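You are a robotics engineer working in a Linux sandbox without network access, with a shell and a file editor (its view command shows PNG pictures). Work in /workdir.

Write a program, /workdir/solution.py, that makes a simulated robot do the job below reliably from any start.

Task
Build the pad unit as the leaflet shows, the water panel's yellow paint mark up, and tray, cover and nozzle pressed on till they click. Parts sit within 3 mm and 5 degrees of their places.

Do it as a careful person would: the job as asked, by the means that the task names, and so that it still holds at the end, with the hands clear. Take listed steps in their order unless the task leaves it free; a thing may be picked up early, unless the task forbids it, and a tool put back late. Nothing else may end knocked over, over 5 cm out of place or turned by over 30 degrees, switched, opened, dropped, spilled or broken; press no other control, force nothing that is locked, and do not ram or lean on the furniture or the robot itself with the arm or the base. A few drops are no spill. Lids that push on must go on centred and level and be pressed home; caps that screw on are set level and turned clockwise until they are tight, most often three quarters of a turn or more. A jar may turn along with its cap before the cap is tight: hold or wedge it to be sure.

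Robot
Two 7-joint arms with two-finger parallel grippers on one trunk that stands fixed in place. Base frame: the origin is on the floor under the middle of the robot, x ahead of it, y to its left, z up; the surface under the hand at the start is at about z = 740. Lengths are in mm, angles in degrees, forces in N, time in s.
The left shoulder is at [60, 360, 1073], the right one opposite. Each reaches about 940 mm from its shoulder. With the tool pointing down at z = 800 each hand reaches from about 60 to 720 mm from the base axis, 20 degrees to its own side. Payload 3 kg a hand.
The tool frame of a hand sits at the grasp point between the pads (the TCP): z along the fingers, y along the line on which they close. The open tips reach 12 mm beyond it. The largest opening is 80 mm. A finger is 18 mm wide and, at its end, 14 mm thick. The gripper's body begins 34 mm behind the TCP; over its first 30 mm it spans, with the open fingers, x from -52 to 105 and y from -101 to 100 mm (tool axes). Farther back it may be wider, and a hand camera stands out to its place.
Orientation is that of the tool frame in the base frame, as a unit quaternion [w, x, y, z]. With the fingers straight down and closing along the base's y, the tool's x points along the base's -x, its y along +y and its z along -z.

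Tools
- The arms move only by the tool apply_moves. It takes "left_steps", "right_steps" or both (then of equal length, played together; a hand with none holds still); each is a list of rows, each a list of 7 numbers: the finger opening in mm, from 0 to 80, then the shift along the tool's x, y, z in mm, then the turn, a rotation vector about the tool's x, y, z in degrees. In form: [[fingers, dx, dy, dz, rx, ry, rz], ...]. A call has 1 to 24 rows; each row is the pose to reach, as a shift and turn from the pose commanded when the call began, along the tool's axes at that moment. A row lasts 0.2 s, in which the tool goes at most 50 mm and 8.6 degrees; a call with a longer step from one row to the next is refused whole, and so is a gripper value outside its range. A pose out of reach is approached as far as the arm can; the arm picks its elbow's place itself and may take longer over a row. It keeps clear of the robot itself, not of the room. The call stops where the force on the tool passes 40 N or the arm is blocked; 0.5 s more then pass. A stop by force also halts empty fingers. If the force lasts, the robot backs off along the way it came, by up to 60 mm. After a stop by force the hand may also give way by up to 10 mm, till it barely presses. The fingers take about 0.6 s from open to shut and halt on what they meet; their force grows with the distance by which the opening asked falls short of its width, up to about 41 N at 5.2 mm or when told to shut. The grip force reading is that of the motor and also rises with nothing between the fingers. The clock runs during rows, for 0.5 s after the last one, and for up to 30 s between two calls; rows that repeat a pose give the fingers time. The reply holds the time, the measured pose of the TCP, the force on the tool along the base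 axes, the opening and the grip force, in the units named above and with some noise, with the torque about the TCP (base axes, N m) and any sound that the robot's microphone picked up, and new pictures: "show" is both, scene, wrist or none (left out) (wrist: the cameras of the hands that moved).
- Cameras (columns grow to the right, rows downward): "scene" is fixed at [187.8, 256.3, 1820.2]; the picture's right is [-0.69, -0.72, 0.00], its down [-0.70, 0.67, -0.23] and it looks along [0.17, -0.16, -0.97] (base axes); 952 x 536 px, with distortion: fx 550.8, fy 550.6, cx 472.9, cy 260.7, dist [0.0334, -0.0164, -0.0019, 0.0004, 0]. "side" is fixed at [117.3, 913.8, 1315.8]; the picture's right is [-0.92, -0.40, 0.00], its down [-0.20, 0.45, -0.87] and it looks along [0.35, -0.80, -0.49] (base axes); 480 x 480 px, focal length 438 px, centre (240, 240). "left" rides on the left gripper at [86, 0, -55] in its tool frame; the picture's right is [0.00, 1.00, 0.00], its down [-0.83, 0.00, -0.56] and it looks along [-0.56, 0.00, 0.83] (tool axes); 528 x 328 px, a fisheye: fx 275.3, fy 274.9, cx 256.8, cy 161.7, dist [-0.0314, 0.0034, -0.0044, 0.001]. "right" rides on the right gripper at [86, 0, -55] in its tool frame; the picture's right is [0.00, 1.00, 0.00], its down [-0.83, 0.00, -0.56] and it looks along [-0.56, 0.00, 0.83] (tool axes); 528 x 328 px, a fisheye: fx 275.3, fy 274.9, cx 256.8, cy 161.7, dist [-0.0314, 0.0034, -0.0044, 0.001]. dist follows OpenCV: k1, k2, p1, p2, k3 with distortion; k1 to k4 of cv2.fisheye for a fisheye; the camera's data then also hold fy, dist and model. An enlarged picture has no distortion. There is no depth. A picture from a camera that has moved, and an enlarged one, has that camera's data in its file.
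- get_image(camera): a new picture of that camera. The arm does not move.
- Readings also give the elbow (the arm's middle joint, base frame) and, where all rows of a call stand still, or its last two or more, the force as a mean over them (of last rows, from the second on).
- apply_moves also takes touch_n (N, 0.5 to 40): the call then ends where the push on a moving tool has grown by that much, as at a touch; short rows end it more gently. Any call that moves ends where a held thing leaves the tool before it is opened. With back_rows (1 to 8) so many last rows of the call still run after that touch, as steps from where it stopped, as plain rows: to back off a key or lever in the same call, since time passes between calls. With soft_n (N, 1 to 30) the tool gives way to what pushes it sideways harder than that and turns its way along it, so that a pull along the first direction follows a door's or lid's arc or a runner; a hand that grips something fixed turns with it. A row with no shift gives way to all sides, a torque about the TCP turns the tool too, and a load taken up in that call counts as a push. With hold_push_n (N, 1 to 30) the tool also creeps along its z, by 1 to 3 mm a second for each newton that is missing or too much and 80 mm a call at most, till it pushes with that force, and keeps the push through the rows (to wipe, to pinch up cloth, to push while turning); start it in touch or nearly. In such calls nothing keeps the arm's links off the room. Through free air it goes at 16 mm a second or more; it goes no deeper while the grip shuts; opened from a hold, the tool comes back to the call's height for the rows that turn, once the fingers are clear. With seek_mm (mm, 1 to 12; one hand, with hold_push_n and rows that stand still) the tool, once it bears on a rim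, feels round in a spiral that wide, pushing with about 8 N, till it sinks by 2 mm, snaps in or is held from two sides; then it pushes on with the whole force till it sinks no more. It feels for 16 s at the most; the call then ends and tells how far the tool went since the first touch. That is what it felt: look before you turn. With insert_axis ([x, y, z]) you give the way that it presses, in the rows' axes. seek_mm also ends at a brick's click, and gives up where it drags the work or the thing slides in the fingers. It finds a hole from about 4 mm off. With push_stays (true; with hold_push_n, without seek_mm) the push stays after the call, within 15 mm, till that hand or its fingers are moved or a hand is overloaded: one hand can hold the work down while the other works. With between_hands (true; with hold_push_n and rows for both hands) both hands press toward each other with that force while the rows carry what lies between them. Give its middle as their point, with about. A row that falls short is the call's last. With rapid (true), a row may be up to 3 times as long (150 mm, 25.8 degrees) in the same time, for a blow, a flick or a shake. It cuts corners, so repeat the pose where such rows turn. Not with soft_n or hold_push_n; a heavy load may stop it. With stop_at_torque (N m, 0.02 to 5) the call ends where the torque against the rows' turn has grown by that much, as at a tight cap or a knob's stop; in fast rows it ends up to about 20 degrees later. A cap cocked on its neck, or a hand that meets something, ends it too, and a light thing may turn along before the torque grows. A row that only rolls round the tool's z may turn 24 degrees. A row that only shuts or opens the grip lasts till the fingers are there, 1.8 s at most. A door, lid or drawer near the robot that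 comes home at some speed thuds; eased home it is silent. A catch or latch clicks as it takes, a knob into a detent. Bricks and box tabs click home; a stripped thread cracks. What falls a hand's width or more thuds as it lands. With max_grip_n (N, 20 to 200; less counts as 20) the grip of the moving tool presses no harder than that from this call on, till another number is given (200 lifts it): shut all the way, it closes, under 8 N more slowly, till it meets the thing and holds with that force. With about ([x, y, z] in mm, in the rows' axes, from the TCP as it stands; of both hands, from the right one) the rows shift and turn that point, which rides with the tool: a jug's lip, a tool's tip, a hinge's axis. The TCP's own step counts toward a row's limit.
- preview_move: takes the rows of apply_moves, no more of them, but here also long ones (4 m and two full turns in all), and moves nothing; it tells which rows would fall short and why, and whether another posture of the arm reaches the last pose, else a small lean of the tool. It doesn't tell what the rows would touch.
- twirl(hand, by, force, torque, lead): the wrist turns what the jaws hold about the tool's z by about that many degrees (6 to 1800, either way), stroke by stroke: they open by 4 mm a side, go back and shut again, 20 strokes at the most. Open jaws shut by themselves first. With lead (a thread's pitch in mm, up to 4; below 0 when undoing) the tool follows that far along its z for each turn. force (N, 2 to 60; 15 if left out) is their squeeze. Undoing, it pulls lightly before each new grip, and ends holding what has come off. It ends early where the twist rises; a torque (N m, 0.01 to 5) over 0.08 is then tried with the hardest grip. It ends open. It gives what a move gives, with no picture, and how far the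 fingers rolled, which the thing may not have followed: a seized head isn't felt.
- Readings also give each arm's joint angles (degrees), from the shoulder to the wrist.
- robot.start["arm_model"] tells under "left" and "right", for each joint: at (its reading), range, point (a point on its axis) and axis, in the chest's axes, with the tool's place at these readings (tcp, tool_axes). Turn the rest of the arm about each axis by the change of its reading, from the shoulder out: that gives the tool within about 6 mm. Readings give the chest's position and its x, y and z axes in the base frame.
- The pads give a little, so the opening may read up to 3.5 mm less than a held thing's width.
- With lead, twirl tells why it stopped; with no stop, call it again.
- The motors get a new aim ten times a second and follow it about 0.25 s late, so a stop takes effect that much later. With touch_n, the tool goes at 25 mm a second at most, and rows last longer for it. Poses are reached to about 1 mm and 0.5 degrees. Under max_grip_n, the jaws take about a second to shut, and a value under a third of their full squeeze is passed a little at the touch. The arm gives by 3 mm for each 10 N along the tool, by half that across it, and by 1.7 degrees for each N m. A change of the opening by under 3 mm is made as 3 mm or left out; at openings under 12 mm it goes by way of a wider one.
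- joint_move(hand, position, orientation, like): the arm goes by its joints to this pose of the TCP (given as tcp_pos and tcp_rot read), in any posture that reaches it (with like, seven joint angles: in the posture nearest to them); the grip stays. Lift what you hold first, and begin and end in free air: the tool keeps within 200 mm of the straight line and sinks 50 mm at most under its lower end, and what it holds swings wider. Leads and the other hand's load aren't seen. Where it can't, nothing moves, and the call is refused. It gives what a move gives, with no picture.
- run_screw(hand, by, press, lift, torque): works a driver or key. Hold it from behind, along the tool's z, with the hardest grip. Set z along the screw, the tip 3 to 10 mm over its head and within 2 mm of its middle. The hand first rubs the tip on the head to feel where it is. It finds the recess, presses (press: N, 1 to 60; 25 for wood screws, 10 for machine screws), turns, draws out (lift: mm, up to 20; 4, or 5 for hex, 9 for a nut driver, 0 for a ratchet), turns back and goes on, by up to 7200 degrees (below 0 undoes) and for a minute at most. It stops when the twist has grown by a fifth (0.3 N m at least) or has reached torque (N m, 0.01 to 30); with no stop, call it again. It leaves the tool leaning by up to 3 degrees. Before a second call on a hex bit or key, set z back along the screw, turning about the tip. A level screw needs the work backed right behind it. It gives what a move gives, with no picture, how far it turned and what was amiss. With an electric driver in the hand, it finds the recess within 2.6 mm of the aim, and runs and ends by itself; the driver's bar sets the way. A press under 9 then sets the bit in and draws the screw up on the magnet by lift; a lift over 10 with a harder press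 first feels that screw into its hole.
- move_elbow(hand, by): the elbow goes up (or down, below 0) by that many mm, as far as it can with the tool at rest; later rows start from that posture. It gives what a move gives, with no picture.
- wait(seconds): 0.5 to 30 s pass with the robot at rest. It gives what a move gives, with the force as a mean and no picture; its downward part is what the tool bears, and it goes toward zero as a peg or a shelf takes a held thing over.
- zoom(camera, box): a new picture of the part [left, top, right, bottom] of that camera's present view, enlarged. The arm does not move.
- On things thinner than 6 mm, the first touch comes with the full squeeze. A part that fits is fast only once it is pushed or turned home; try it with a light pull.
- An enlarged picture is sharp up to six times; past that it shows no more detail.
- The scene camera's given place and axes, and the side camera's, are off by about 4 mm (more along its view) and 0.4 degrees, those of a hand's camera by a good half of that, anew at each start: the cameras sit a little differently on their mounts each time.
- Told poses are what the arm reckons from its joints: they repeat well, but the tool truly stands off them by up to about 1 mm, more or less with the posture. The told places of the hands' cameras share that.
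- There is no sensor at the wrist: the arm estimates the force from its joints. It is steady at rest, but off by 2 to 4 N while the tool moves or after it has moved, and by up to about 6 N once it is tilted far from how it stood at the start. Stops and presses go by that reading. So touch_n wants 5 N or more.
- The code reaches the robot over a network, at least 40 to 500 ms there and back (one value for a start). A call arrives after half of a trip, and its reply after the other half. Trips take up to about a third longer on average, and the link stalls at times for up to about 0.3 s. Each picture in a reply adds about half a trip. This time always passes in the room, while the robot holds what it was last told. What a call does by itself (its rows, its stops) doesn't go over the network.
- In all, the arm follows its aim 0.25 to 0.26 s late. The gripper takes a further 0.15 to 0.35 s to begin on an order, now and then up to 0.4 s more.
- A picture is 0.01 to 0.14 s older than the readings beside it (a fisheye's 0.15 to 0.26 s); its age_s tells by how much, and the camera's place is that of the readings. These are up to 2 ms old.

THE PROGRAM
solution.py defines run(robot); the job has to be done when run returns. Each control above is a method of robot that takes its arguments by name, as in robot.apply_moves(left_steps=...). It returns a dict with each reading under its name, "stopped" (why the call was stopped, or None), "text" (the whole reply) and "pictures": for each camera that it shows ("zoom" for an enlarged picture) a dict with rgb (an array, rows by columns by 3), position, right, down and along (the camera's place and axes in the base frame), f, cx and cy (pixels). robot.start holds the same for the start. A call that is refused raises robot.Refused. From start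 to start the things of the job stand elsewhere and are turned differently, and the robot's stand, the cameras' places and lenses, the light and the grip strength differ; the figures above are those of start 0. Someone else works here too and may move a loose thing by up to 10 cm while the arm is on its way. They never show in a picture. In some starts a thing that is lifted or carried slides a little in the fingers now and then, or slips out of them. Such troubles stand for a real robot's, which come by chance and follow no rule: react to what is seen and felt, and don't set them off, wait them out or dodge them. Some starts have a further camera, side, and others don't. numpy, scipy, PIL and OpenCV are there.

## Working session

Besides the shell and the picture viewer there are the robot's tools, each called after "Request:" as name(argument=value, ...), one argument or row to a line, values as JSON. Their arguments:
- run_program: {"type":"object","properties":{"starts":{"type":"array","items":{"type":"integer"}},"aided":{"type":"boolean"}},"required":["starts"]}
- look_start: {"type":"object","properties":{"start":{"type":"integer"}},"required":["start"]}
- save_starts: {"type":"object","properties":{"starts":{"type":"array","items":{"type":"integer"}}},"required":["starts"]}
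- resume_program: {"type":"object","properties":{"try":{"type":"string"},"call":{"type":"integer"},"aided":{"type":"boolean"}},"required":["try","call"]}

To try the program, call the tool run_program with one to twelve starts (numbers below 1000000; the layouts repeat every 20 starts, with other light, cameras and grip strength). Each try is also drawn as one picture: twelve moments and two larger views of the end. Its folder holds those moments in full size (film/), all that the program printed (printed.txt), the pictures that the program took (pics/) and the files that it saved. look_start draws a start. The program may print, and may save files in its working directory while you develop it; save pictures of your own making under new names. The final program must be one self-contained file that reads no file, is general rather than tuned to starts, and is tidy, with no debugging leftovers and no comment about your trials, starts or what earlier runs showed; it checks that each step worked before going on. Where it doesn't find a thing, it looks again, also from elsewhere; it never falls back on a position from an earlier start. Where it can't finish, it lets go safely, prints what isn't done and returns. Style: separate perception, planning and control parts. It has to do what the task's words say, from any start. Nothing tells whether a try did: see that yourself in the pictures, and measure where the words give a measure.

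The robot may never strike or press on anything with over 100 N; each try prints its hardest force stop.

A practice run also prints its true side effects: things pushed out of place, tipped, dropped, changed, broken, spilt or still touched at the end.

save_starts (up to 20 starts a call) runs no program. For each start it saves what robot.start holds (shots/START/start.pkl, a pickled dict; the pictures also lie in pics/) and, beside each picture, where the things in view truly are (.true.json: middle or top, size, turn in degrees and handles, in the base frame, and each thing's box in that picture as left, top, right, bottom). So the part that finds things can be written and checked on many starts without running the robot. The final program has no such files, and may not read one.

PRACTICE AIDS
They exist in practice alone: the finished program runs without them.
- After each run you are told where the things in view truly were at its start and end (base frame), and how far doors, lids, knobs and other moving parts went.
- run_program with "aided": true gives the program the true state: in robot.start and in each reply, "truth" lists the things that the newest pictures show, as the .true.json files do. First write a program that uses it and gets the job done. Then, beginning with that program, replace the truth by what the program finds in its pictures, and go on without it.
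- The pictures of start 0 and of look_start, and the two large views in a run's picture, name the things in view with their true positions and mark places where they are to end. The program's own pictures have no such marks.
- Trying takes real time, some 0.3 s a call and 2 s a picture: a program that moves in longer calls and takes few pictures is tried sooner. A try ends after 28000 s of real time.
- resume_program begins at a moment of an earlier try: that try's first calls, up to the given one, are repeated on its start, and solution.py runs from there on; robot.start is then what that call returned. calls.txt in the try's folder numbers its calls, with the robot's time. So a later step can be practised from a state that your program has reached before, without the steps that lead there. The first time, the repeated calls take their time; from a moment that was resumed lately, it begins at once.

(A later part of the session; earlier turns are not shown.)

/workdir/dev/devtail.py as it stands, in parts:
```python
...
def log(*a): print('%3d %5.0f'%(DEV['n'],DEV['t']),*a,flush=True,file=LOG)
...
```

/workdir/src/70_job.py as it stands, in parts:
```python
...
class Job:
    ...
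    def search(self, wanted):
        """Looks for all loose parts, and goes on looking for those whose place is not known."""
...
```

```bash
cd /workdir && cat > /tmp/slid.py <<'EOF'
import re,glob,numpy as np,collections
S=collections.defaultdict(list)
for f in sorted(glob.glob('runs/0[34]*/log.txt')):
    L=open(f).read().splitlines()
    seen=False
    for i,l in enumerate(L):
        if ' grip ' in l: seen=False
        m=re.search(r"> (\w+) off .*'slid', array\(\[(.*?)\]",l)
        if m and not seen:
            v=np.array([float(x) for x in m.group(2).split(',')]); seen=True
            nxt=next((x for x in L[i+1:] if 'TROUBLE' in x or 'FINAL' in x or ' grip ' in x),'')
            S[m.group(1)].append((np.linalg.norm(v[:3]),f[5:-8],v,nxt[8:60]))
for k,v in S.items():
    print(k,len(v))
    for x in sorted(v,key=lambda x:-x[0])[:9]: print('   ',round(x[0],1),x[1],x[2],x[3])
EOF
python /tmp/slid.py; echo; grep -h -A1 " grip " runs/0[34]*/log.txt | grep -c follow;  grep -A1 " grip " runs/0[34]*/log.txt | grep NONE | cut -c1-170
```

```text
strainer 89
    5.7 030_start62 [-0.4 -0.1  5.7  0.  -0.3 -0.1] 5   > FINAL False strainer off [-0.6 -0.1  0.2  0.1 
    5.0 049_start167 [ 0.7 -0.1  4.9  0.3  0.3  0. ] 1   > FINAL False strainer off [ 0.4 -0.7 -0.  -0.2 
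    4.8 035_start94 [-0.  -0.2  4.8  0.3  0.1  0.1] 5   > FINAL False strainer off [ 0.6 -0.2 -0.  -0.  
    4.4 032_start87 [ 0.3 -0.1  4.4  0.  -0.   0.1] 2   > FINAL False strainer off [ 0.3 -0.5  0.1 -0.2 
    3.4 030_start60 [ 0.1 -0.1  3.4  0.2  0.   0.2] 1   > FINAL False strainer off [-0.  -0.1 -0.1  0.2 
    2.0 046_start153 [ 0.7 -0.4 -1.8  0.5  0.1 -0.2] 1 TROUBLE the strainer has not gone down to its seat
    1.5 038_start104 [-1.4 -0.   0.4  0.  -0.1  0. ] 0   > FINAL False strainer off [ 0.4  0.2  0.2 -0.3 
    1.4 038_start106 [-1.2 -0.   0.7  0.1  1.   0. ] 6   > FINAL False strainer off [ 0.4 -0.1 -0.1 -0.  
    1.3 032_start88 [-1.   0.   0.8 -0.1  0.9  0. ] 7   > FINAL False strainer off [-0.1 -0.3 -0.4  0.2 
frame 89
    7.7 035_start96 [-7.7  0.4 -0.2  1.2 -1.7 -0.4] 4   > FINAL False frame off [-0.6  0.5  3.2 -0.   0.
    7.4 043_start124 [-7.3 -0.2  1.1 -0.4  0.1  0.5] 8   > FINAL False frame off [-0.1 -0.1 -0.6 -0.1  0.
    5.5 033_start76 [-5.3 -0.   1.3  0.2  0.2 -0.4] 5   > FINAL False frame off [-0.   0.9  0.2  0.1 -0.
    4.8 043_start135 [-4.7 -0.5  1.  -0.5  0.   0.6] 2   > FINAL False frame off [ 0.3  0.1  0.4 -0.  -0.
    4.5 033_start58 [-3.3  0.   3.  -0.7 -0.3 -0.4] 1   > FINAL False frame off [ 0.   0.3 -0.4  0.2 -0.
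    4.3 033_start77 [-4.  -0.2  1.6 -0.4  0.2  0.5] 0   > FINAL False frame off [ 0.4 -0.   0.1 -0.1  0.
    4.2 031_start74 [-4.1  0.2  1.   0.3 -0.  -0.3] 1   > FINAL False frame off [-0.1 -0.  -0.7  0.2 -0.
    3.4 047_start156 [-3.2 -0.  -1.1  1.2 -0.3 -0.4] 4   > FINAL False frame off [ 0.6  0.7  0.   0.  -0.
    3.3 033_start62 [-3.2 -0.3  0.8 -0.5 -1.2  0.5] 3   > FINAL False frame off [-1.   0.1  0.1 -0.1  0.
panel 195
    2.5 043_start103 [-2.4 -0.   0.7  0.4 -0.5 -0.2] 2 grip left panel 40.7 35.2 [2.  1.7 0.5]
    2.4 049_start163 [-2.3 -0.1  0.7  0.3 -0.3 -0.1] 0 grip left panel 41.0 37.8 [-0.4  1.2 -1. ]
    2.0 030_start62 [-1.6  0.2  1.2  0.   0.1 -0.3] 8 grip left panel 40.8 44.9 [0.3 2.8 0.4]
    1.9 038_start103 [-1.6 -0.1  1.1 -0.4 -0.1 -0.3] 0 grip left panel 40.7 35.0 [ 0.8 -0.4 -0.3]
    1.9 035_start90 [-1.8  0.1  0.6 -0.2 -4.2  0.1] 8 grip left panel 40.9 32.5 [-0.9  0.7 -0.7]
    1.6 049_start157 [-1.3 -0.   1.   0.   0.2 -0.4] 8 grip left panel 40.8 31.3 [ 0.8 -1.  -1.2]
    1.6 030_start66 [-1.6  0.1  0.3 -0.2 -1.2 -0.2] 1   > FINAL False panel off [-0.7  0.8 -2.3  0.2 -0.
    1.6 035_start97 [-1.5 -0.1  0.6  0.1 -0.2 -0.1] 8 grip left panel 40.8 38.8 [ 2.1 -2.4 -0.4]
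    1.6 033_start56 [-1.5 -0.1 -0.4  0.  -0.5 -0.2] 9 grip left panel 40.8 39.8 [-0.3  1.6  1.8]
tray 92
    9.3 047_start153 [ 0.5  0.1  9.3  0.7  0.2 -0. ] 8   > FINAL True tray off [-0.6 -0.8  0.7  0.2  0.2 
    3.5 032_start85 [-2.5 -0.2  2.5  0.3  4.6  0.1] 7   > FINAL True tray off [ 0.1 -0.1  2.  -0.2 -0.3 
    3.4 046_start153 [-2.6 -2.1  0.6  1.2  0.  -0.5] 2   > FINAL True tray off [-0.7 -0.8  1.6  0.1  0.3 
    3.2 037_start97 [-2.4 -0.3  2.1 -0.8  6.6  0. ] 6   > FINAL True tray off [-0.9  1.3  1.9  0.1  0.5 
    3.1 049_start163 [-1.8 -0.   2.5 -0.6  3.4  0.1] 5   > FINAL True tray off [-0.3  0.8  0.8 -0.1  0.5 
    2.7 038_start108 [-0.4  0.2  2.7  0.4  2.1  0.1] 8   > FINAL True tray off [-0.3 -0.6  0.2  0.2  0.3 
    2.7 049_start165 [-1.  -0.1  2.5  0.2  1.8  0.1] 6   > FINAL True tray off [-1.1 -1.5  2.4 -0.1  0.3 
    2.7 043_start135 [-1.2  0.1  2.4  0.5  4.4  0.1] 6   > FINAL True tray off [-0.  -0.4  0.2  0.1  0.5 
    2.6 043_start124 [-1.1  0.1  2.4  0.6  3.1  0.1] 6   > FINAL True tray off [-0.8 -0.9  1.4 -0.   0.3 
cover 91
    11.6 035_start44 [-0.2 -0.  11.6 -0.1  0.   0.1] 5   > FINAL True cover off [-0.2  0.5 -0.4 -0.1 -0.4
    11.1 033_start76 [-2.6 -0.2 10.8 -0.5 -0.1 -0.1] 4   > FINAL True cover off [-0.1  0.1 -0.3  0.  -0.5
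    8.7 035_start94 [-0.2 -0.1  8.7 -0.1 -0.1 -0. ] 2   > FINAL True cover off [-0.3  0.4 -0.1 -0.1 -0.3
    8.2 031_start77 [ 0.2  0.1  8.2  0.   0.2 -0.1] 4   > FINAL True cover off [-0.  -0.5 -0.2  0.1 -0.4
    7.6 031_start76 [-0.4 -0.1  7.6  0.   0.1 -0.1] 4   > FINAL True cover off [-0.2  0.3 -0.2 -0.  -0.1
    6.7 043_start129 [ 0.6 -0.   6.7 -0.1 -0.1 -0. ] 2   > FINAL True cover off [-0.2 -0.  -0.4 -0.  -0.1
    6.6 032_start74 [ 0.2  0.   6.6 -0.2 -0.   0.1] 3   > FINAL True cover off [-0.3 -0.6 -0.3  0.1 -0.4
    6.3 033_start77 [-0.7  0.2  6.3 -0.1 -0.1  0. ] 1   > FINAL True cover off [ 0.  -0.5 -0.3  0.1 -0.4
    6.2 040_start90 [-0.3  0.   6.2 -0.1 -0.1  0. ] 7   > FINAL True cover off [-0.2  0.4 -0.1  0.1 -0.3
nozzle 90
    11.6 049_start163 [ 0.1 -0.2 11.6 -0.4 -1.5 -1.6] 4 TROUBLE the nozzle slipped out of the fingers
    5.1 038_start103 [-3.8 -0.1 -3.4  0.1 -2.3  0.5] 7   > FINAL True nozzle off [-0.3 -0.  -4.3  0.5  0.
    2.8 043_start103 [-2.8 -0.1 -0.5 -0.1  0.4 -0. ] 5   > FINAL True nozzle off [-0.5  0.1 -1.5 -0.   0.
    2.5 032_start87 [-2.5  0.2 -0.1  0.2  0.3 -0.1] 1   > FINAL True nozzle off [-0.5 -0.  -1.2 -0.3  0.
    2.0 031_start77 [-2.  -0.  -0.2 -0.   0.   0.4] 8   > FINAL True nozzle off [-0.6 -0.5 -1.3 -0.1  0.
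    1.7 037_start97 [-1.6  0.  -0.6  0.1 -0.1  0.1] 6   > FINAL True nozzle off [-0.7 -0.4 -1.4  0.   1.
    1.6 030_start63 [-1.5  0.   0.6  0.1 -1.8  0.6] 3   > FINAL True nozzle off [-0.7 -0.1 -1.8 -0.4  0.
    1.4 033_start58 [-0.   0.1 -1.4 -0.1 -0.4 -0.1] 7   > FINAL True nozzle off [-0.7  0.5 -1.4 -0.2  0.
    1.2 035_start98 [-1.1  0.2  0.3 -0.1 -0.2 -0.3] 1   > FINAL True nozzle off [-0.3  0.4 -1.1 -0.6  0.

640
runs/030_start51/log.txt-444   592 #88 follow 0.00:0,0.00:-3,0.00:-6 NONE  nozzle 0.00 d0.0/0.0 T-B[  0.4  -0.9 -80.3] y16.0 t90
runs/030_start57/log.txt-467   655 #103 follow 0.00:0,0.00:-3,0.00:-6 NONE  nozzle 0.00 d0.0/0.0 T-B[  0.    0.4 -80. ] y-36.0 t90
runs/030_start60/log.txt-381   498 #81 follow 0.00:0,0.00:-3,0.00:-6 NONE  nozzle 0.00 d0.0/0.0 T-B[ -0.1  -0.3 -80.1] y-156.0 t90
runs/030_start61/log.txt-431   668 #99 follow 0.00:0,0.00:-3,0.00:-6 NONE  nozzle 0.00 d0.0/0.0 T-B[  0.2  -1.4 -79.8] y-66.0 t90
runs/030_start62/log.txt-451   584 #93 follow 0.00:0,0.00:-3,0.00:-6 NONE  nozzle 0.00 d0.0/0.0 T-B[ -1.4   1.8 -79.7] y-175.0 t90
runs/030_start63/log.txt-378   510 #81 follow 0.00:0,0.00:-3,0.00:-6 NONE  nozzle 0.00 d0.0/0.0 T-B[ 14.    5.2 -78.3] y-69.0 t90
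runs/030_start64/log.txt-511   719 #102 follow 0.00:0,0.00:-3,0.00:-6 NONE  nozzle 0.00 d0.0/0.0 T-B[  0.7  -0.3 -80.1] y42.0 t90
runs/030_start65/log.txt-426   514 #88 follow 0.00:0,0.00:-3,0.00:-6 NONE  nozzle 0.00 d0.0/0.0 T-B[ -1.2  -1.3 -79.1] y-73.0 t90
runs/030_start66/log.txt-468   670 #97 follow 0.00:0,0.00:-3,0.00:-6 NONE  nozzle 0.00 d0.0/0.0 T-B[  0.3   0.3 -79.7] y72.0 t90
runs/030_start67/log.txt-443   549 #86 follow 0.00:0,0.00:-3,0.00:-6 NONE  nozzle 0.00 d0.0/0.0 T-B[  0.1  -0.2 -80.8] y-16.0 t90
runs/030_start68/log.txt-420   653 #86 follow 0.00:0,0.00:-3,0.00:-6 NONE  nozzle 0.00 d0.0/0.0 T-B[ -0.7  -1.3 -79.9] y66.0 t90
runs/030_start69/log.txt-491   645 #104 follow 0.00:0,0.00:-3,0.00:-6 NONE  nozzle 0.00 d0.0/0.0 T-B[ -0.8  -1.4 -79.9] y12.0 t90
runs/031_start66/log.txt-425   575 #89 follow 0.00:0,0.00:-3,0.00:-6 NONE  nozzle 0.00 d0.0/0.0 T-B[  0.1  -1.  -80. ] y49.0 t90
runs/031_start70/log.txt-428   687 #93 follow 0.00:0,0.00:-3,0.00:-6 NONE  nozzle 0.00 d0.0/0.0 T-B[ -0.3   0.  -79.4] y-70.0 t90
runs/031_start71/log.txt-577   872 #145 follow 0.00:0,0.00:-3,0.00:-6 NONE  nozzle 0.00 d0.0/0.0 T-B[  0.9  -1.2 -80.1] y15.0 t90
runs/031_start72/log.txt-379   491 #82 follow 0.00:0,0.00:-3,0.00:-6 NONE  nozzle 0.00 d0.0/0.0 T-B[ -0.2  -1.  -79.1] y7.0 t90
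runs/031_start73/log.txt-468   609 #98 follow 0.00:0,0.00:-3,0.00:-6 NONE  nozzle 0.00 d0.0/0.0 T-B[  0.3   0.7 -80.4] y-113.0 t90
runs/031_start74/log.txt-452   544 #129 follow 0.00:0,0.00:-3,0.00:-6 NONE  nozzle 0.00 d0.0/0.0 T-B[  1.2  -0.4 -80.3] y-58.0 t90
runs/031_start75/log.txt-444   763 #93 follow 0.00:0,0.00:-3,0.00:-6 NONE  nozzle 0.00 d0.0/0.0 T-B[ -0.3  -0.2 -80.6] y-147.0 t90
runs/031_start76/log.txt-469   592 #96 follow 0.00:0,0.00:-3,0.00:-6 NONE  nozzle 0.00 d0.0/0.0 T-B[  0.8   0.6 -79.9] y115.0 t90
runs/031_start76/log.txt-493   630 #101 follow 0.00:0,0.00:-3,0.00:-6 NONE  nozzle 0.00 d0.0/0.0 T-B[  0.6   0.4 -79.9] y115.0 t90
runs/031_start77/log.txt-530   797 #135 follow 0.00:0,0.00:-3,0.00:-6 NONE  nozzle 0.00 d0.0/0.0 T-B[ -0.2  -0.8 -80.1] y-119.0 t90
runs/031_start77/log.txt-584   900 #145 follow 0.00:0,0.00:-3,0.00:-6 NONE  nozzle 0.00 d0.0/0.0 T-B[ -0.2  -0.3 -80.2] y35.0 t90
runs/031_start78/log.txt-392   596 #82 follow 0.00:0,0.00:-3,0.00:-6 NONE  nozzle 0.00 d0.0/0.0 T-B[  0.5  -0.2 -80.3] y-71.0 t90
runs/032_start74/log.txt-456   563 #100 follow 0.00:0,0.00:-3,0.00:-6 NONE  nozzle 0.00 d0.0/0.0 T-B[  1.5  -0.1 -79.7] y-53.0 t90
runs/032_start79/log.txt-457   579 #88 follow 0.00:0,0.00:-3,0.00:-6 NONE  nozzle 0.00 d0.0/0.0 T-B[  1.8  -0.6 -80.1] y95.0 t90
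runs/032_start80/log.txt-399   600 #94 follow 0.00:0,0.00:-3,0.00:-6 NONE  nozzle 0.00 d0.0/0.0 T-B[ -0.   -0.3 -80.3] y-156.0 t90
runs/032_start81/log.txt-438   674 #96 follow 0.00:0,0.00:-3,0.00:-6 NONE  nozzle 0.00 d0.0/0.0 T-B[  0.2  -1.  -79.8] y-66.0 t90
runs/032_start82/log.txt-432   635 #89 follow 0.00:0,0.00:-3,0.00:-6 NONE  nozzle 0.00 d0.0/0.0 T-B[  0.4  -0.4 -79.7] y179.0 t90
runs/032_start83/log.txt-432   541 #94 follow 0.00:0,0.00:-3,0.00:-6 NONE  nozzle 0.00 d0.0/0.0 T-B[ 13.7   4.9 -78.4] y-69.0 t90
runs/032_start84/log.txt-510   687 #98 follow 0.00:0,0.00:-3,0.00:-6 NONE  nozzle 0.00 d0.0/0.0 T-B[ -0.6   0.2 -79.9] y42.0 t90
runs/032_start85/log.txt-523   647 #92 follow 0.00:0,0.00:-3,0.00:-6 NONE  nozzle 0.00 d0.0/0.0 T-B[ -0.5  -0.9 -79.5] y-64.0 t90
runs/032_start87/log.txt-480   670 #103 follow 0.00:0,0.00:-3,0.00:-6 NONE  nozzle 0.00 d0.0/0.0 T-B[ -0.4  -0.5 -80. ] y-16.0 t90
runs/032_start87/log.txt-527   748 #112 follow 0.00:0,0.00:-3,0.00:-6 NONE  nozzle 0.00 d0.0/0.0 T-B[ -0.1   0.  -79.9] y5.0 t90
runs/032_start88/log.txt-492   592 #98 follow 0.00:0,0.00:-3,0.00:-6 NONE  nozzle 0.00 d0.0/0.0 T-B[  0.5  -1.1 -79.4] y66.0 t90
runs/032_start89/log.txt-487   741 #100 follow 0.00:0,0.00:-3,0.00:-6 NONE  nozzle 0.00 d0.0/0.0 T-B[ -0.5  -0.7 -80.7] y30.0 t90
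runs/035_start100/log.txt-423   619 #86 follow 0.00:0,0.00:-3,0.00:-6 NONE  nozzle 0.00 d0.0/0.0 T-B[  0.7  -0.1 -79.9] y-156.0 t90
runs/035_start44/log.txt-569   750 #112 follow 0.00:0,0.00:-3,0.00:-6 NONE  nozzle 0.00 d0.0/0.0 T-B[  0.1  -0.9 -79.5] y98.0 t90
runs/035_start91/log.txt-535   850 #106 follow 0.00:0,0.00:-3,0.00:-6 NONE  nozzle 0.00 d0.0/0.0 T-B[  1.   -0.7 -79.9] y15.0 t90
runs/035_start92/log.txt-401   476 #82 follow 0.00:0,0.00:-3,0.00:-6 NONE  nozzle 0.00 d0.0/0.0 T-B[  0.2  -1.1 -79.5] y7.0 t90
runs/035_start93/log.txt-496   669 #111 follow 0.00:0,0.00:-3,0.00:-6 NONE  nozzle 0.00 d0.0/0.0 T-B[ -0.9   0.8 -80.1] y175.0 t90
runs/035_start94/log.txt-476   584 #140 follow 0.00:0,0.00:-3,0.00:-6 NONE  nozzle 0.00 d0.0/0.0 T-B[  1.3   0.2 -79.8] y-61.0 t90
runs/035_start95/log.txt-418   672 #90 follow 0.00:0,0.00:-3,0.00:-6 NONE  nozzle 0.00 d0.0/0.0 T-B[ -0.3  -0.8 -80.3] y-147.0 t90
runs/035_start96/log.txt-407   659 #88 follow 0.00:0,0.00:-3,0.00:-6 NONE  nozzle 0.00 d0.0/0.0 T-B[  0.3   1.5 -79.7] y114.0 t90
runs/035_start98/log.txt-403   498 #82 follow 0.00:0,0.00:-3,0.00:-6 NONE  nozzle 0.00 d0.0/0.0 T-B[ -0.3   0.3 -80.5] y-71.0 t90
runs/035_start99/log.txt-413   567 #82 follow 0.00:0,0.00:-3,0.00:-6 NONE  nozzle 0.00 d0.0/0.0 T-B[ -0.3  -1.4 -80.2] y95.0 t90
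runs/036_start90/log.txt-241   724 #83 follow 0.00:0,0.00:-3,0.00:-6 NONE  nozzle 0.00 d0.0/0.0 T-B[  0.7   0.2 -80.3] y-70.0 t90
runs/037_start97/log.txt-210   878 #43 follow 0.00:0,0.00:-3,0.00:-6 NONE  nozzle 0.00 d0.0/0.0 T-B[ -0.1  -1.5 -80.7] y-122.0 t90
runs/038_start101/log.txt-419   619 #87 follow 0.00:0,0.00:-3,0.00:-6 NONE  nozzle 0.00 d0.0/0.0 T-B[  1.6  -0.5 -79.8] y-66.0 t90
runs/038_start102/log.txt-469   553 #89 follow 0.00:0,0.00:-3,0.00:-6 NONE  nozzle 0.00 d0.0/0.0 T-B[  0.9  -0.3 -80.5] y179.0 t90
runs/038_start103/log.txt-421   726 #90 follow 0.00:0,0.00:-3,0.00:-6 NONE  nozzle 0.00 d0.0/0.0 T-B[ 14.1   5.  -78.8] y-69.0 t90
runs/038_start104/log.txt-517   795 #103 follow 0.00:0,0.00:-3,0.00:-6 NONE  nozzle 0.00 d0.0/0.0 T-B[  0.3  -1.  -80.7] y42.0 t90
runs/038_start105/log.txt-401   498 #82 follow 0.00:0,0.00:-3,0.00:-6 NONE  nozzle 0.00 d0.0/0.0 T-B[ -0.4  -1.3 -79.9] y-73.0 t90
runs/038_start106/log.txt-451   549 #93 follow 0.00:0,0.00:-3,0.00:-6 NONE  nozzle 0.00 d0.0/0.0 T-B[ -0.8   0.1 -80.9] y48.0 t90
runs/038_start107/log.txt-412   615 #89 follow 0.00:0,0.00:-3,0.00:-6 NONE  nozzle 0.00 d0.0/0.0 T-B[ -0.1  -0.1 -80. ] y-16.0 t90
runs/038_start108/log.txt-447   566 #103 follow 0.00:0,0.00:-3,0.00:-6 NONE  nozzle 0.00 d0.0/0.0 T-B[ -0.   -0.  -80.3] y66.0 t90
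runs/038_start109/log.txt-451   564 #94 follow 0.00:0,0.00:-3,0.00:-6 NONE  nozzle 0.00 d0.0/0.0 T-B[ -1.   -0.4 -79.9] y12.0 t90
runs/038_start110/log.txt-414   666 #87 follow 0.00:0,0.00:-3,0.00:-6 NONE  nozzle 0.00 d0.0/0.0 T-B[  0.2   0.6 -80. ] y-70.0 t90
runs/038_start111/log.txt-446   681 #92 follow 0.00:0,0.00:-3,0.00:-6 NONE  nozzle 0.00 d0.0/0.0 T-B[  0.5   0.  -80.3] y15.0 t90
runs/038_start112/log.txt-411   668 #85 follow 0.00:0,0.00:-3,0.00:-6 NONE  nozzle 0.00 d0.0/0.0 T-B[ -0.7  -0.9 -79.7] y7.0 t90
runs/038_start112/log.txt-476   790 #105 follow 0.00:0,0.00:-3,0.00:-6 NONE  nozzle 0.00 d0.0/0.0 T-B[  0.5  -0.1 -79.9] y-119.0 t90
runs/038_start112/log.txt-500   837 #110 follow 0.00:0,0.00:-3,0.00:-6 NONE  nozzle 0.00 d0.0/0.0 T-B[ -0.9  -1.3 -80.5] y81.0 t90
runs/039_start90/log.txt-431  1022 #182 follow 0.00:0,0.00:-3,0.00:-6 NONE  nozzle 0.00 d0.0/0.0 T-B[  0.1  -1.  -80.6] y-74.0 t90
runs/040_start90/log.txt-218  1008 #59 follow 0.00:0,0.00:-3,0.00:-6 NONE  nozzle 0.00 d0.0/0.0 T-B[  0.   -0.6 -80.3] y-70.0 t90
runs/043_start103/log.txt-391   683 #84 follow 0.00:0,0.00:-3,0.00:-6 NONE  nozzle 0.00 d0.0/0.0 T-B[ 14.2   4.1 -78. ] y-69.0 t90
runs/043_start124/log.txt-438   671 #92 follow 0.00:0,0.00:-3,0.00:-6 NONE  nozzle 0.00 d0.0/0.0 T-B[ -0.1  -0.7 -79.9] y42.0 t90
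runs/043_start124/log.txt-464   717 #97 follow 0.00:0,0.00:-3,0.00:-6 NONE  nozzle 0.00 d0.0/0.0 T-B[ -0.8  -0.6 -80.3] y162.0 t90
runs/043_start124/log.txt-519   818 #107 follow 0.00:0,0.00:-3,0.00:-6 NONE  nozzle 0.00 d0.0/0.0 T-B[ -0.1  -0.6 -79.8] y-171.0 t90
runs/043_start129/log.txt-547   858 #122 follow 0.00:0,0.00:-3,0.00:-6 NONE  nozzle 0.00 d0.0/0.0 T-B[ -0.8  -0.9 -79.9] y12.0 t90
runs/043_start135/log.txt-449   526 #102 follow 0.00:0,0.00:-3,0.00:-6 NONE  nozzle 0.00 d0.0/0.0 T-B[  0.1  -0.4 -79.8] y-152.0 t90
runs/043_start136/log.txt-430   580 #86 follow 0.00:0,0.00:-3,0.00:-6 NONE  nozzle 0.00 d0.0/0.0 T-B[  0.1  -0.2 -80.2] y114.0 t90
runs/043_start76/log.txt-447   566 #91 follow 0.00:0,0.00:-3,0.00:-6 NONE  nozzle 0.00 d0.0/0.0 T-B[  0.8   0.  -79.8] y115.0 t90
runs/046_start153/log.txt-538   728 #123 follow 0.00:0,0.00:-3,0.00:-6 NONE  nozzle 0.00 d0.0/0.0 T-B[  0.4   1.2 -80.3] y-140.0 t90
runs/047_start138/log.txt-409   608 #84 follow 0.00:0,0.00:-3,0.00:-6 NONE  nozzle 0.00 d0.0/0.0 T-B[ -0.5   0.4 -79.9] y-71.0 t90
runs/047_start138/log.txt-475   722 #106 follow 0.00:0,0.00:-3,0.00:-6 NONE  nozzle 0.00 d0.0/0.0 T-B[ -0.7   0.9 -80.8] y138.0 t90
runs/047_start141/log.txt-415   591 #87 follow 0.00:0,0.00:-3,0.00:-6 NONE  nozzle 0.00 d0.0/0.0 T-B[  0.3  -1.1 -79.5] y-66.0 t90
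runs/047_start145/log.txt-400   532 #82 follow 0.00:0,0.00:-3,0.00:-6 NONE  nozzle 0.00 d0.0/0.0 T-B[ -0.5  -1.1 -80.2] y-73.0 t90
runs/047_start149/log.txt-451   560 #88 follow 0.00:0,0.00:-3,0.00:-6 NONE  nozzle 0.00 d0.0/0.0 T-B[ -1.8  -1.5 -80.2] y12.0 t90
runs/047_start153/log.txt-435   590 #103 follow 0.00:0,0.00:-3,0.00:-6 NONE  nozzle 0.00 d0.0/0.0 T-B[  1.    0.  -80.2] y175.0 t90
runs/047_start153/log.txt-460   632 #108 follow 0.00:0,0.00:-3,0.00:-6 NONE  nozzle 0.00 d0.0/0.0 T-B[  0.6  -0.1 -80.1] y79.0 t90
runs/047_start156/log.txt-426   514 #88 follow 0.00:0,0.00:-3,0.00:-6 NONE  nozzle 0.00 d0.0/0.0 T-B[  0.6   0.1 -80.2] y114.0 t90
runs/049_start157/log.txt-475   809 #94 follow 0.00:0,0.00:-3,0.00:-6 NONE  nozzle 0.00 d0.0/0.0 T-B[  0.1  -0.8 -80.7] y-119.0 t90
runs/049_start159/log.txt-388   634 #82 follow 0.00:0,0.00:-3,0.00:-6 NONE  nozzle 0.00 d0.0/0.0 T-B[ -0.1  -0.6 -79.9] y95.0 t90
runs/049_start162/log.txt-455   775 #90 follow 0.00:0,0.00:-3,0.00:-6 NONE  nozzle 0.00 d0.0/0.0 T-B[ -0.5   0.4 -79.9] y179.0 t90
runs/049_start163/log.txt-391   506 #82 follow 0.00:0,0.00:-3,0.00:-6 NONE  nozzle 0.00 d0.0/0.0 T-B[ 14.4   4.6 -78.5] y-69.0 t90
runs/049_start165/log.txt-376   476 #82 follow 0.00:0,0.00:-3,0.00:-6 NONE  nozzle 0.00 d0.0/0.0 T-B[ -0.3  -0.3 -79.9] y-73.0 t90
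runs/049_start167/log.txt-428   614 #87 follow 0.00:0,0.00:-3,0.00:-6 NONE  nozzle 0.00 d0.0/0.0 T-B[  0.4  -0.4 -80.4] y-16.0 t90
runs/049_start167/log.txt-451   655 #92 follow 0.00:0,0.00:-3,0.00:-6 NONE  nozzle 0.00 d0.0/0.0 T-B[  0.   -0.1 -80.1] y-137.0 t90
```

```bash
cd /workdir && grep -n "^def follow" -A48 src/42_fit.py; grep -n "^def fit" -A12 src/42_fit.py; grep -n "SUPPORT *=" src/*.py
```

```text
257:def follow(world, pictures, part, others, motion, frame, least):
258-    """Fits a part that may have moved by a covariance about a frame, taking it to have moved no more than
259-    the pictures call for. Gives None if it does not show in them."""
260-    results = []
261-    for scale, doubt, needed in ((0.02, 0, least), (1, 3, least), (8, 6, least + 0.13)):
262-        trial = world.copy()
263-        trial.loosen([part], scale * motion, frame)
264-        result = explain(trial, pictures, [part, *others])
265-        result.evidence -= doubt
266-        DEV['follow'] = DEV.get('follow', []) * (doubt > 0) + [result]  #D
267-        if result.support[part] >= needed:
268-            results.append(result)
269-    return max(results, key=lambda result: result.evidence, default=None)
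270-
271-
272-def panel_end(world, picture, end):
273-    """The middle of one end of the panel's top, as x and y in the axes of its seat. Seen from straight
274-    above, the end stands out light against the frame's dark leg."""
275-    x, y = np.meshgrid(np.arange(-25, 25.1, 0.25), np.arange(111, 138, 0.25))
276-    points = apply(world.seat(PANEL), np.dstack([x, end * y, np.full(x.shape, -PANEL.foot[2])]))
277-    grey = look_up(picture.tints(0.7), picture.project(world[picture.camera], points))[..., 0]
278-    dark, light = np.median(grey[y > 134]), np.percentile(grey[y < 120], 85)
279-    strips = np.pad(np.uint8(grey > dark + 0.55 * (light - dark)), 20)
280-    filled = cv2.morphologyEx(strips, cv2.MORPH_CLOSE, np.ones((17, 17), np.uint8))[20:-20, 20:-20]
281-    return np.array([np.average(x, weights=filled * (y < 122) + 1e-9),
282-                     end * (y.min() + np.ptp(y) * filled[np.abs(x) < 15].mean())])
283-
284-
285-def nut_roll(world, picture):
286-    """By how many degrees the nozzle has rolled about its own axis, as the edges of its six-sided nut show."""
287-    view, T = world[picture.camera], world[NOZZLE]
288-    eye = apply(inv(T), view[:3, 3])
289-    scale = picture.f / np.linalg.norm(eye)
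290-    slope = np.dstack(np.gradient(picture.tints(0.25 * scale)[..., 0])[::-1]) * scale
291-    nudges = scale * np.array(list(itertools.product(np.linspace(-1, 1, 9), repeat=2)))
292-
293-    def sharpness(roll):
294-        flats = [[11.5 * direction(angle + side) + z * Z for side, z in ((-30, 0), (30, 0), (30, 12), (-30, 12))]
295-                 for angle in range(roll, roll + 360, 60) if direction(angle) @ eye > 0.15 * np.linalg.norm(eye[:2])]
296-        corners = picture.project(view, apply(T, flats))
297-        first, last = corners.reshape(-1, 2), np.roll(corners, 1, 1).reshape(-1, 2)
298-        across = (last - first)[:, ::-1] * [-1, 1]
299-        points = np.linspace(first, last, 12)[1:-1] + nudges[:, None, None]
300-        contrast = np.abs((look_up(slope, points) * unit(across)).sum(-1).mean(1))
301-        return np.average(contrast / (contrast + 1.5), 1, np.linalg.norm(across, axis=1)).max()
302-    return max(range(-30, 30), key=sharpness)
303-
304-
305-def foresee(world, view, screens, parts):
235:def fit(world, pictures, parts):
236-    """Fits the outlines of these parts to the pictures. If the first part fits poorly, other ways are tried."""
237-    start = Fit(world.copy(), dict.fromkeys(parts, 0.0), 0.0, np.zeros(len(world.covariance)), world.covariance)
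238-    fits = []
239-    for rough in improve(world, pictures, parts, start)[:3]:
240-        better = improve(world, pictures, parts, rough)[0]
241-        fits.append(improve(world, pictures, parts, better, search=False)[0])
242-        if all(fits[-1].support[part] >= GOOD_SUPPORT for part in parts[:1]):
243-            break
244-    return max(fits, key=lambda one: one.evidence)
245-
246-
247-def explain(world, pictures, parts):
src/30_kit.py:179:SUPPORT = {STRAINER: BASE, FRAME: BASE, PANEL: FRAME, TRAY: FRAME, COVER: TRAY, NOZZLE: COVER}
src/42_fit.py:7:LEAST_SUPPORT = 0.42  # the share of a part's edges that must be found to follow it,
src/42_fit.py:8:FAIR_SUPPORT = 0.55   # to know it anew,
src/42_fit.py:9:GOOD_SUPPORT = 0.62   # to try no other match nearby,
src/42_fit.py:10:SURE_SUPPORT = 0.7    # and to look for it nowhere else
```

```bash
cd /workdir && cat dev/rp.py; grep -n "plots taken" runs/049_start163/log.txt; grep -i "leaflet" runs/049_start163/*.txt | head -5 | cut -c1-400; ls runs/049_start163; ls shots | head -30 | tr '\n' ' '
```

```text
# replay tools
exec(open('/workdir/dev/pl.py').read())
def key(k): return PARTS.get(k,k)
def load_world(d):
    W=World(); W.local={key(k):v for k,v in d['local'].items() if k!='pads'}; W.carrier={key(k):key(v) for k,v in d['carrier'].items()}; W.slot={key(k):v for k,v in d['slot'].items()}
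    W.covariance=d['covariance'].astype(float); W.mounted=[PARTS[p] for p in d['mounted']]; return W
_D={}
def run_data(run):
    if run not in _D: _D[run]=pickle.load(open(f'runs/{run}/dev.pkl','rb'))
    return _D[run]
_P={}
def _pics(run):
    if run not in _P:
        calls=[int(l.split()[0]) for l in open(f'runs/{run}/calls.txt') if l.split()[-1]=='zoom']
        files=sorted(glob.glob(f'runs/{run}/pics/*_zoom.png'),key=lambda f:int(os.path.basename(f).split('_')[0]))
        if len(calls)!=len(files):
            calls=calls[-len(files):]; first=run_data(run)['fits'][0]['pics'][0][0]; calls=[c-calls[0]+first for c in calls]
        _P[run]={n-int(os.environ.get('OFF',0)):f[:-4] for n,f in zip(calls,files)}
    return _P[run]
def load_pic(run,n,cam,poses,half):
    f=_pics(run)[n]; c=json.load(open(f+'.json')); c['rgb']=cv2.imread(f+'.png')[...,::-1].copy()
    p=Picture(c,cam,Solids(poses.astype(float),half)); p.n=n; p.told=cam_pose(c); return p
def load_fit(run,i):
    F=run_data(run)['fits'][i]
    return load_world(F['prior']),load_world(F['post']),[load_pic(run,*p) for p in F['pics']],[PARTS[p] for p in F['parts']]
34: 19     9 plots taken [np.float64(-144.0), np.float64(0.0), np.float64(144.0), np.float64(288.0)]
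calls.txt
dev.pkl
film
film.png
log.txt
pics
printed.txt
solution.py
0 1 10 11 12 13 14 15 16 17 18 19 2 3 4 5 6 7 8 9 
```

```bash
cd /workdir && cat dev/pl.py; python - <<'EOF'
import json,glob
for s in range(20):
    f=glob.glob(f'shots/{s}/pics/*scene.true.json') or glob.glob(f'shots/{s}/*scene.true.json')
    T=json.load(open(f[0]))
    T=T if isinstance(T,list) else T.get('things',T)
    names=[t['name'] for t in T]
    if s==0: print(names)
    b=[t for t in T if t['name']=='drain base'][0]
    print(s,'base',b.get('centre'),[(t['name'],t.get('centre') or t.get('top'),t.get('size')) for t in T if 'leaf' in t['name']])
EOF
```

```text
# perception lab
import sys,glob,pickle,json,os,time
os.chdir('/workdir')
DEV={}
def log(*a): print(*a)
for f in sorted(glob.glob('src/*.py')):
    if os.path.basename(f)<'45': exec(compile(open(f).read(),f,'exec'))
np.set_printoptions(suppress=True,precision=2,linewidth=200)
PARTS={p.name:p for p in (BASE,*ORDER)}
NAMES={'drain strainer':STRAINER,'short pad frame':FRAME,'small water panel':PANEL,'black water tray':TRAY,'splash cover':COVER,'feed nozzle':NOZZLE,'drain base':BASE}
def truth_pose(part,t):
    x,y,z=t['centre']; R=turn(Z,t['yaw']+90)
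    if part is BASE: return shift(x,y,752)@R
    if part is STRAINER: return shift(x,y,752)
    if part is PANEL: return shift(x,y,752)@part.rests[0]
    off=0
    return shift(x,y,752)@R@shift(off)@part.rests[0]
def start_truth(n):
    T={}
    for f in glob.glob(f'/workdir/shots/{n%20}/pics/*.true.json'):
        for t in json.load(open(f))['things']:
            if t['name'] in NAMES: T[NAMES[t['name']]]=truth_pose(NAMES[t['name']],t)
    return T
def cam_pose(c): return pose(c['position'],np.column_stack([c['right'],c['down'],c['along']]))
def grown(S,by): return Solids(S.poses,S.half+by)
def old_shots():
    "close-ups of start 7 with nothing moved"
    out=[]
    for f in sorted(glob.glob('runs/00[345]_start7/pics/*_zoom.png')):
        c=json.load(open(f[:-4]+'.json')); c['rgb']=cv2.imread(f)[...,::-1].copy(); C=cam_pose(c)
        scr=grown(gripper_solids(80),2).at(C@inv(CAMERA_MOUNT)) if C[2,3]<1300 else box(1,1,1)
        out.append(dict(name=f[5:8]+'/'+os.path.basename(f)[:3],pic=c,screens=scr,poses=start_truth(7),held=None,tag='',cam='hand' if C[2,3]<1300 else 'scene'))
    return out
def run_shots(run):
    D=pickle.load(open(f'runs/{run}/dev.pkl','rb')); arms={h:Arm(D['start'],h) for h in('left','right')}; out=[]
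    for i,s in enumerate(D['shots']):
        scr=box(1,1,1); held=None
        for h,(T,q,w,load) in s['hands'].items():
            scr=scr+grown(gripper_solids(w),2).at(T)
            if h!=s['cam']: scr=scr+Solids([pose(m) for m in arms[h].balls(q[None])[0]],np.outer(Arm.RADII,[.9]*3))
            if load: held=PARTS[load]
        out.append(dict(s,name=f'{run}/{i}',screens=scr,poses={PARTS[k]:T for k,T in s['poses'].items()},held=held))
    return out
def overlay(pic,trial,parts,k=1.,gamma=.7,marks=True):
    im=(255*(pic.rgb[...,::-1]/255.)**gamma).astype(np.uint8); im=cv2.resize(im,None,fx=k,fy=k,interpolation=cv2.INTER_CUBIC)
    for part in parts:
        view=trial[pic.camera]; pcs=visible_pieces(trial,part,view[:3,3],pic.screens)[0]
        for q in pic.project(view,pcs):
            for p in q[[2,5,9]]: cv2.circle(im,tuple(np.round(((p+.5)*k-.5)*16).astype(int).tolist()),10,(0,255,0),-1,cv2.LINE_AA,4)
    return im
def sheet(ims,cols,out='v/m.png'):
    h=max(i.shape[0] for i in ims); w=max(i.shape[1] for i in ims); ims=[cv2.copyMakeBorder(i,0,h-i.shape[0],0,w-i.shape[1],0) for i in ims]
    while len(ims)%cols: ims.append(np.zeros_like(ims[0]))
    cv2.imwrite(out,np.vstack([np.hstack(ims[i:i+cols]) for i in range(0,len(ims),cols)]))
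def label(im,t): cv2.putText(im,t,(3,14),0,.45,(0,255,255),1); return im
def single(s,parts,cam=(1.5,.25),part_sd=(.4,.3)):
    W=World()
    for p,T in s['poses'].items(): W.place(p,T,spread(*part_sd) if p is not s['held'] else spread(1.5,1))
    W.place('cam',cam_pose(s['pic']),spread(*cam) if s['cam']!='scene' else spread(4,.4)); pic=Picture(s['pic'],'cam',s['screens'])
    trial,sup=fit(W,[pic],[p for p in parts if p in W])
    return W,pic,trial,sup
['drain strainer', 'short pad frame', 'small water panel', 'black water tray', 'splash cover', 'feed nozzle', 'drain base', 'pad kit board', 'blue work t-shirt', 'white laundry tote', 'pad leaflet', 'red plug']
0 base [490.0, 85.0, 804.0] [('pad leaflet', [794.0, 247.0, 873.0], [420.0, 193.0, 265.0])]
1 base [590.0, 35.0, 804.0] []
2 base [640.0, -115.0, 804.0] [('pad leaflet', [916.0, 32.0, 873.0], [420.0, 193.0, 265.0])]
3 base [590.0, 35.0, 804.0] [('pad leaflet', [861.0, 260.0, 873.0], [420.0, 193.0, 265.0])]
4 base [540.0, -115.0, 804.0] []
5 base [540.0, -15.0, 804.0] [('pad leaflet', [832.0, 147.0, 873.0], [420.0, 193.0, 265.0])]
6 base [490.0, 35.0, 804.0] [('pad leaflet', [725.0, 214.0, 873.0], [420.0, 193.0, 265.0])]
7 base [590.0, -65.0, 804.0] []
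8 base [590.0, -65.0, 804.0] [('pad leaflet', [841.0, 179.0, 873.0], [420.0, 193.0, 265.0])]
9 base [490.0, -115.0, 804.0] [('pad leaflet', [800.0, 21.0, 873.0], [420.0, 193.0, 265.0])]
10 base [640.0, -15.0, 804.0] []
11 base [490.0, -15.0, 804.0] [('pad leaflet', [781.0, 225.0, 873.0], [420.0, 193.0, 265.0])]
12 base [490.0, -65.0, 804.0] [('pad leaflet', [803.0, 135.0, 873.0], [420.0, 193.0, 265.0])]
13 base [490.0, -15.0, 804.0] [('pad leaflet', [788.0, 200.0, 873.0], [420.0, 193.0, 265.0])]
14 base [590.0, -15.0, 804.0] [('pad leaflet', [909.0, 163.0, 873.0], [420.0, 193.0, 265.0])]
15 base [590.0, -65.0, 804.0] [('pad leaflet', [900.0, 159.0, 873.0], [420.0, 193.0, 265.0])]
16 base [490.0, 85.0, 804.0] [('pad leaflet', [767.0, 297.0, 873.0], [420.0, 193.0, 265.0])]
17 base [640.0, -115.0, 804.0] [('pad leaflet', [901.0, 147.0, 873.0], [420.0, 193.0, 265.0])]
18 base [590.0, 35.0, 804.0] [('pad leaflet', [887.0, 174.0, 873.0], [420.0, 193.0, 265.0])]
19 base [490.0, -15.0, 804.0] [('pad leaflet', [808.0, 156.0, 873.0], [420.0, 193.0, 265.0])]
```

```bash
cd /workdir && sed -n 1,35p dev/devtail.py | cut -c1-260; python - <<'EOF'
import pickle
D=pickle.load(open('runs/049_start163/dev.pkl','rb'))
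c=D['calls']; print(len(c), type(c[0]))
print(c[389] if not isinstance(c[389],dict) else c[389].keys())
EOF
```

```text
import pickle, time, traceback
np.set_printoptions(suppress=True, linewidth=200, precision=2)
DEV={'calls':[],'fits':[],'n':0,'t':0,'truth':{}}
LOG=open('log.txt','w')
def log(*a): print('%3d %5.0f'%(DEV['n'],DEV['t']),*a,flush=True,file=LOG)
NAMES={'drain strainer':STRAINER,'short pad frame':FRAME,'small water panel':PANEL,'black water tray':TRAY,'splash cover':COVER,'feed nozzle':NOZZLE,'drain base':BASE}
def dev_call(link,name,args,reply):
    DEV['n']+=1; DEV['t']=link.readings.get('time',0)
    if name=='zoom':
        reply['pictures']['zoom']['n']=DEV['n']
        for t in reply.get('truth',[]):
            if t['name'] in NAMES: DEV['truth'][NAMES[t['name']]]=(DEV['n'],t)
    if name not in('zoom','wait'):
        DEV['calls'].append((DEV['n'],name,args,{k:v for k,v in reply.items() if k not in('pictures','text','truth')}))
        extra=[l for l in reply['text'].split('\n') if not l.startswith(('time','left_','right_','chest','left joints','right joints','stops so far')) and 'as much as was asked' not in l]
        if extra: log('TEXT',[l[:300] for l in extra])
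_pi=Picture.__init__
def _init(self,data,*a): _pi(self,data,*a); self.n=data.get('n')
Picture.__init__=_init
def dev_name(k): return getattr(k,'name',k)
def dev_world(W): return dict(local={dev_name(k):v for k,v in W.local.items()},carrier={dev_name(k):dev_name(v) for k,v in W.carrier.items()},slot={dev_name(k):v for k,v in W.slot.items() if k in W or dev_name(k)!='pads'},covariance=W.covariance.astype(np.floa
CENTRE={BASE:52,STRAINER:12,FRAME:134.8,PANEL:0,TRAY:-25.5,COVER:-14.5,NOZZLE:7}
def dev_truth(W,part):
    if part not in DEV['truth'] or DEV['n']-DEV['truth'][part][0]>8: return ''
    t=DEV['truth'][part][1]; return ' T-B%s y%s t%s'%(np.round(np.array(t['centre'])-apply(W[part],[0,0,CENTRE[part]]),1),t['yaw'],t['tilt'])
def dev_fit(eyes,tag,W,pictures,parts,result,motion=None,frame=None):
    if tag=='follow':
        tag+=' '+','.join('%.2f:%.0f'%(r.support[parts[0]],r.evidence)+'*'*(r is result) for r in DEV['follow'])
        if not result: result=DEV.get('rejected') or DEV['follow'][-1]; tag+=' NONE'
    DEV['rejected']=None
    trial=result.world; support={p:result.support.get(p,0) for p in parts}
    DEV['fits'].append(dict(tag=tag,motion=motion,frame=frame,pics=[(p.n,p.camera,p.screens.poses.astype(np.float32),p.screens.half) for p in pictures],parts=[p.name for p in parts],prior=dev_world(W),post=dev_world(trial),support={p.name:v for p,v in support.
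    log('#%d'%(len(DEV['fits'])-1),tag,''.join(p.camera[0] for p in pictures),'; '.join('%s %.2f d%.1f/%.1f%s'%(p.name,support[p],*apart(W[p],trial[p]),dev_truth(trial,p)) for p in parts))
def dev_plan(tag,part,plan): log(tag,part.name,plan and (plan.hand.name,'%.1f'%plan.cost,np.round(twist(plan.grasp.tool)),plan.grasp.opening,np.round(plan.pick),None if plan.target is None else np.round(plan.target[:3,3])))
304 <class 'tuple'>Traceback (most recent call last):
  File "<stdin>", line 4, in <module>
IndexError: list index out of range
```

```bash
cd /workdir && python - <<'EOF'
import pickle,re,glob,numpy as np
D=pickle.load(open('runs/049_start163/dev.pkl','rb'))
for n,name,args,r in D['calls']:
    if 387<=n<=405: print(n,name,r['time'],r['right_width'],r['right_grasp_force'],np.round(r['right_tcp_pos']))
# width changes after each grip
import collections
S=collections.defaultdict(list)
for f in sorted(glob.glob('runs/0[34]*/log.txt')):
    try: D=pickle.load(open(f[:-7]+'dev.pkl','rb'))
    except Exception: continue
    L=open(f).read().splitlines()
    for i,l in enumerate(L):
        m=re.match(r' *(\d+) +\d+ grip (\w+) (\w+) ([\d.]+)',l)
        if not m: continue
        n,h,p,w=int(m[1]),m[2],m[3],float(m[4])
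        nx=next((x for x in L[i+1:] if 'TROUBLE' in x or ' down ' in x or ' grip ' in x or ' plan ' in x or 'FINAL' in x),'9999')
        e=int(nx.split()[0])
        ws=[r[h+'_width'] for k,name,a,r in D['calls'] if n<k<e and (h+'_steps' not in a or a[h+'_steps'][-1][0]==0)]
        ws=[x for x in ws if w-5<x<w+3]
        if ws: S[p].append((round(min(ws)-w,1),f[5:-8],w,nx[10:60]))
for p,v in S.items():
    print(p,len(v)); [print('   ',x) for x in sorted(v)[:7]]
EOF
```

```text
388 apply_moves 500.5 30.0 0.0 [499. -97. 766.]
389 apply_moves 502.5 15.6 38.3 [499. -97. 766.]
390 apply_moves 503.9 14.8 38.0 [499. -97. 777.]
391 apply_moves 506.3 14.8 37.8 [ 485. -102.  845.]
392 joint_move 508.1 14.8 38.2 [412. -30. 929.]
393 joint_move 509.8 14.4 37.7 [ 380.    4. 1056.]
394 joint_move 511.2 14.4 38.2 [ 495.   35. 1183.]
395 joint_move 512.5 14.4 38.5 [ 585.   35. 1184.]
398 joint_move 517.0 14.4 38.1 [ 584.   35. 1184.]
399 joint_move 519.0 14.4 38.1 [ 585.   35. 1184.]
403 apply_moves 522.7 0.0 29.5 [ 574.   36. 1178.]
404 apply_moves 524.3 30.0 0.2 [ 574.   36. 1178.]
405 apply_moves 526.9 30.0 0.0 [ 495.   36. 1192.]
strainer 110
    (-0.8, '033_start81', 36.8, 'down [ 0.4 -0.6 -0.9] False [-0.3  0.2  1.3]')
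    (-0.8, '046_start153', 36.5, 'down [ 0.5 -0.2  8.9] False [2.3 0.8 1.2]')
    (-0.7, '033_start58', 37.0, 'down [-0.1 -0.7 -0.3] False [0.9 0.9 0.8]')
    (-0.7, '049_start165', 36.5, 'down [ 0.2 -1.  -0. ] False [-0.3 -0.8  1.4]')
    (-0.4, '038_start108', 5.4, "plan strainer ('left', '6.7', array([  0.,   0.,  ")
    (-0.3, '030_start60', 35.9, 'down [-0.2 -0.5 -0.2] False [ 0.8 -0.1  1.6]')
    (-0.3, '030_start62', 36.0, 'down [ 0.7 -0.3  0.3] False [ 0.4 -1.3  1. ]')
frame 89
    (-0.3, '030_start57', 12.3, 'down [ 0.7  0.6 -0.3] False [ 4.5 -0.3 -0.3]')
    (-0.3, '030_start62', 12.2, 'down [-0.2  0.2 -0.5] False [-2.3  1.9  0.7]')
    (-0.3, '030_start63', 12.3, 'down [ 0.4  0.2 -0.4] False [-1.3 -1.1  0.1]')
    (-0.3, '030_start64', 12.3, 'down [ 0.2 -0.5  0.2] False [-1.8  2.  -0.1]')
    (-0.3, '030_start68', 12.3, 'down [ 1.1 -0.  -0.3] False [0.8 1.4 5.9]')
    (-0.3, '031_start73', 12.3, 'down [ 0.2 -0.1 -0.5] False [ 0.2 -0.9  0.9]')
    (-0.3, '031_start75', 12.2, 'down [0.1 0.1 0.7] False [-3.3  3.7 -1.6]')
panel 178
    (-0.3, '030_start61', 41.0, 'down [-0.3 -0.4 -0.7] False [1.2 1.2 0.1]')
    (-0.2, '030_start51', 41.0, 'grip right panel 41.0 33.6 [1.1 0.3 1.3]')
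    (-0.2, '030_start67', 41.0, 'grip left panel 40.8 33.6 [ 0.2 -0.7  3.5]')
    (-0.2, '032_start85', 40.9, 'grip left panel 40.9 31.8 [1.7 1.6 2.1]')
    (-0.2, '033_start85', 40.9, 'grip left panel 40.9 32.0 [0.9 1.2 2. ]')
    (-0.2, '035_start100', 40.9, 'grip right panel 40.7 36.5 [-1.6 -0.6 -0.7]')
    (-0.2, '043_start136', 40.9, 'grip left panel 40.7 34.9 [0.5 0.1 1.3]')
tray 109
    (-0.2, '043_start129', 14.6, "plan tray ('left', '6.1', array([  0.,  20.,   1.,")
    (0.0, '030_start51', 70.2, 'down [-0.4 -0.3  1.6] False [-1.5  0.2  1.2]')
    (0.0, '030_start57', 70.2, 'down [-0.5 -0.2  3. ] False [0.5 0.5 2.1]')
    (0.0, '030_start60', 70.2, 'down [-0.4  0.4  2.6] False [0.8 0.3 2.9]')
    (0.0, '030_start61', 14.4, "plan tray ('right', '4.4', array([   0.,  -20.,   ")
    (0.0, '030_start61', 70.3, 'down [-0.9 -0.1  2.7] False [0.9 0.3 1.8]')
    (0.0, '030_start62', 70.0, 'down [-0.8  0.3  3.2] False [ 3.1 -1.1 -0.3]')
cover 100
    (-0.7, '035_start94', 26.4, 'down [0.4 0.  1. ] False [1.8 0.4 2. ]')
    (-0.6, '033_start76', 26.2, 'down [ 0.4 -0.5  1.2] False [0.  0.3 1.3]')
    (-0.6, '035_start44', 26.4, 'down [-0.   0.1  0.8] False [-0.3  0.9  1.9]')
    (-0.5, '032_start74', 26.0, 'TROUBLE the cover slipped out of the fingers')
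    (-0.4, '031_start76', 26.2, 'down [ 0.2 -0.   1. ] False [-0.9  0.3  0.4]')
    (-0.3, '031_start77', 26.1, 'down [-0.1 -0.2  0.9] False [ 0.2 -0.7  2.2]')
    (-0.3, '032_start74', 26.0, 'down [-0.3  0.1  0.6] False [-1.2  0.4  1.7]')
nozzle 171
    (-2.9, '033_start56', 21.6, 'TROUBLE the nozzle slipped out of the fingers')
    (-1.7, '033_start56', 23.3, "plan nozzle ('right', '6.4', array([  3.,   0.,  1")
    (-1.2, '049_start163', 15.6, 'TROUBLE the nozzle slipped out of the fingers')
    (-0.7, '031_start74', 45.8, "plan nozzle ('right', '6.9', array([  3.,   0.,  2")
    (-0.7, '033_start30', 21.6, 'down [ 0.  -0.1  4.2] False [ 2.2 -0.2  0.8]')
    (-0.6, '033_start77', 21.6, 'down [-0.3  0.1  7.6] False [ 0.7 -3.2  1.4]')
    (-0.4, '033_start76', 21.4, 'down [-0.2  0.5  4.5] False [-1.3  1.8  0.3]')
```

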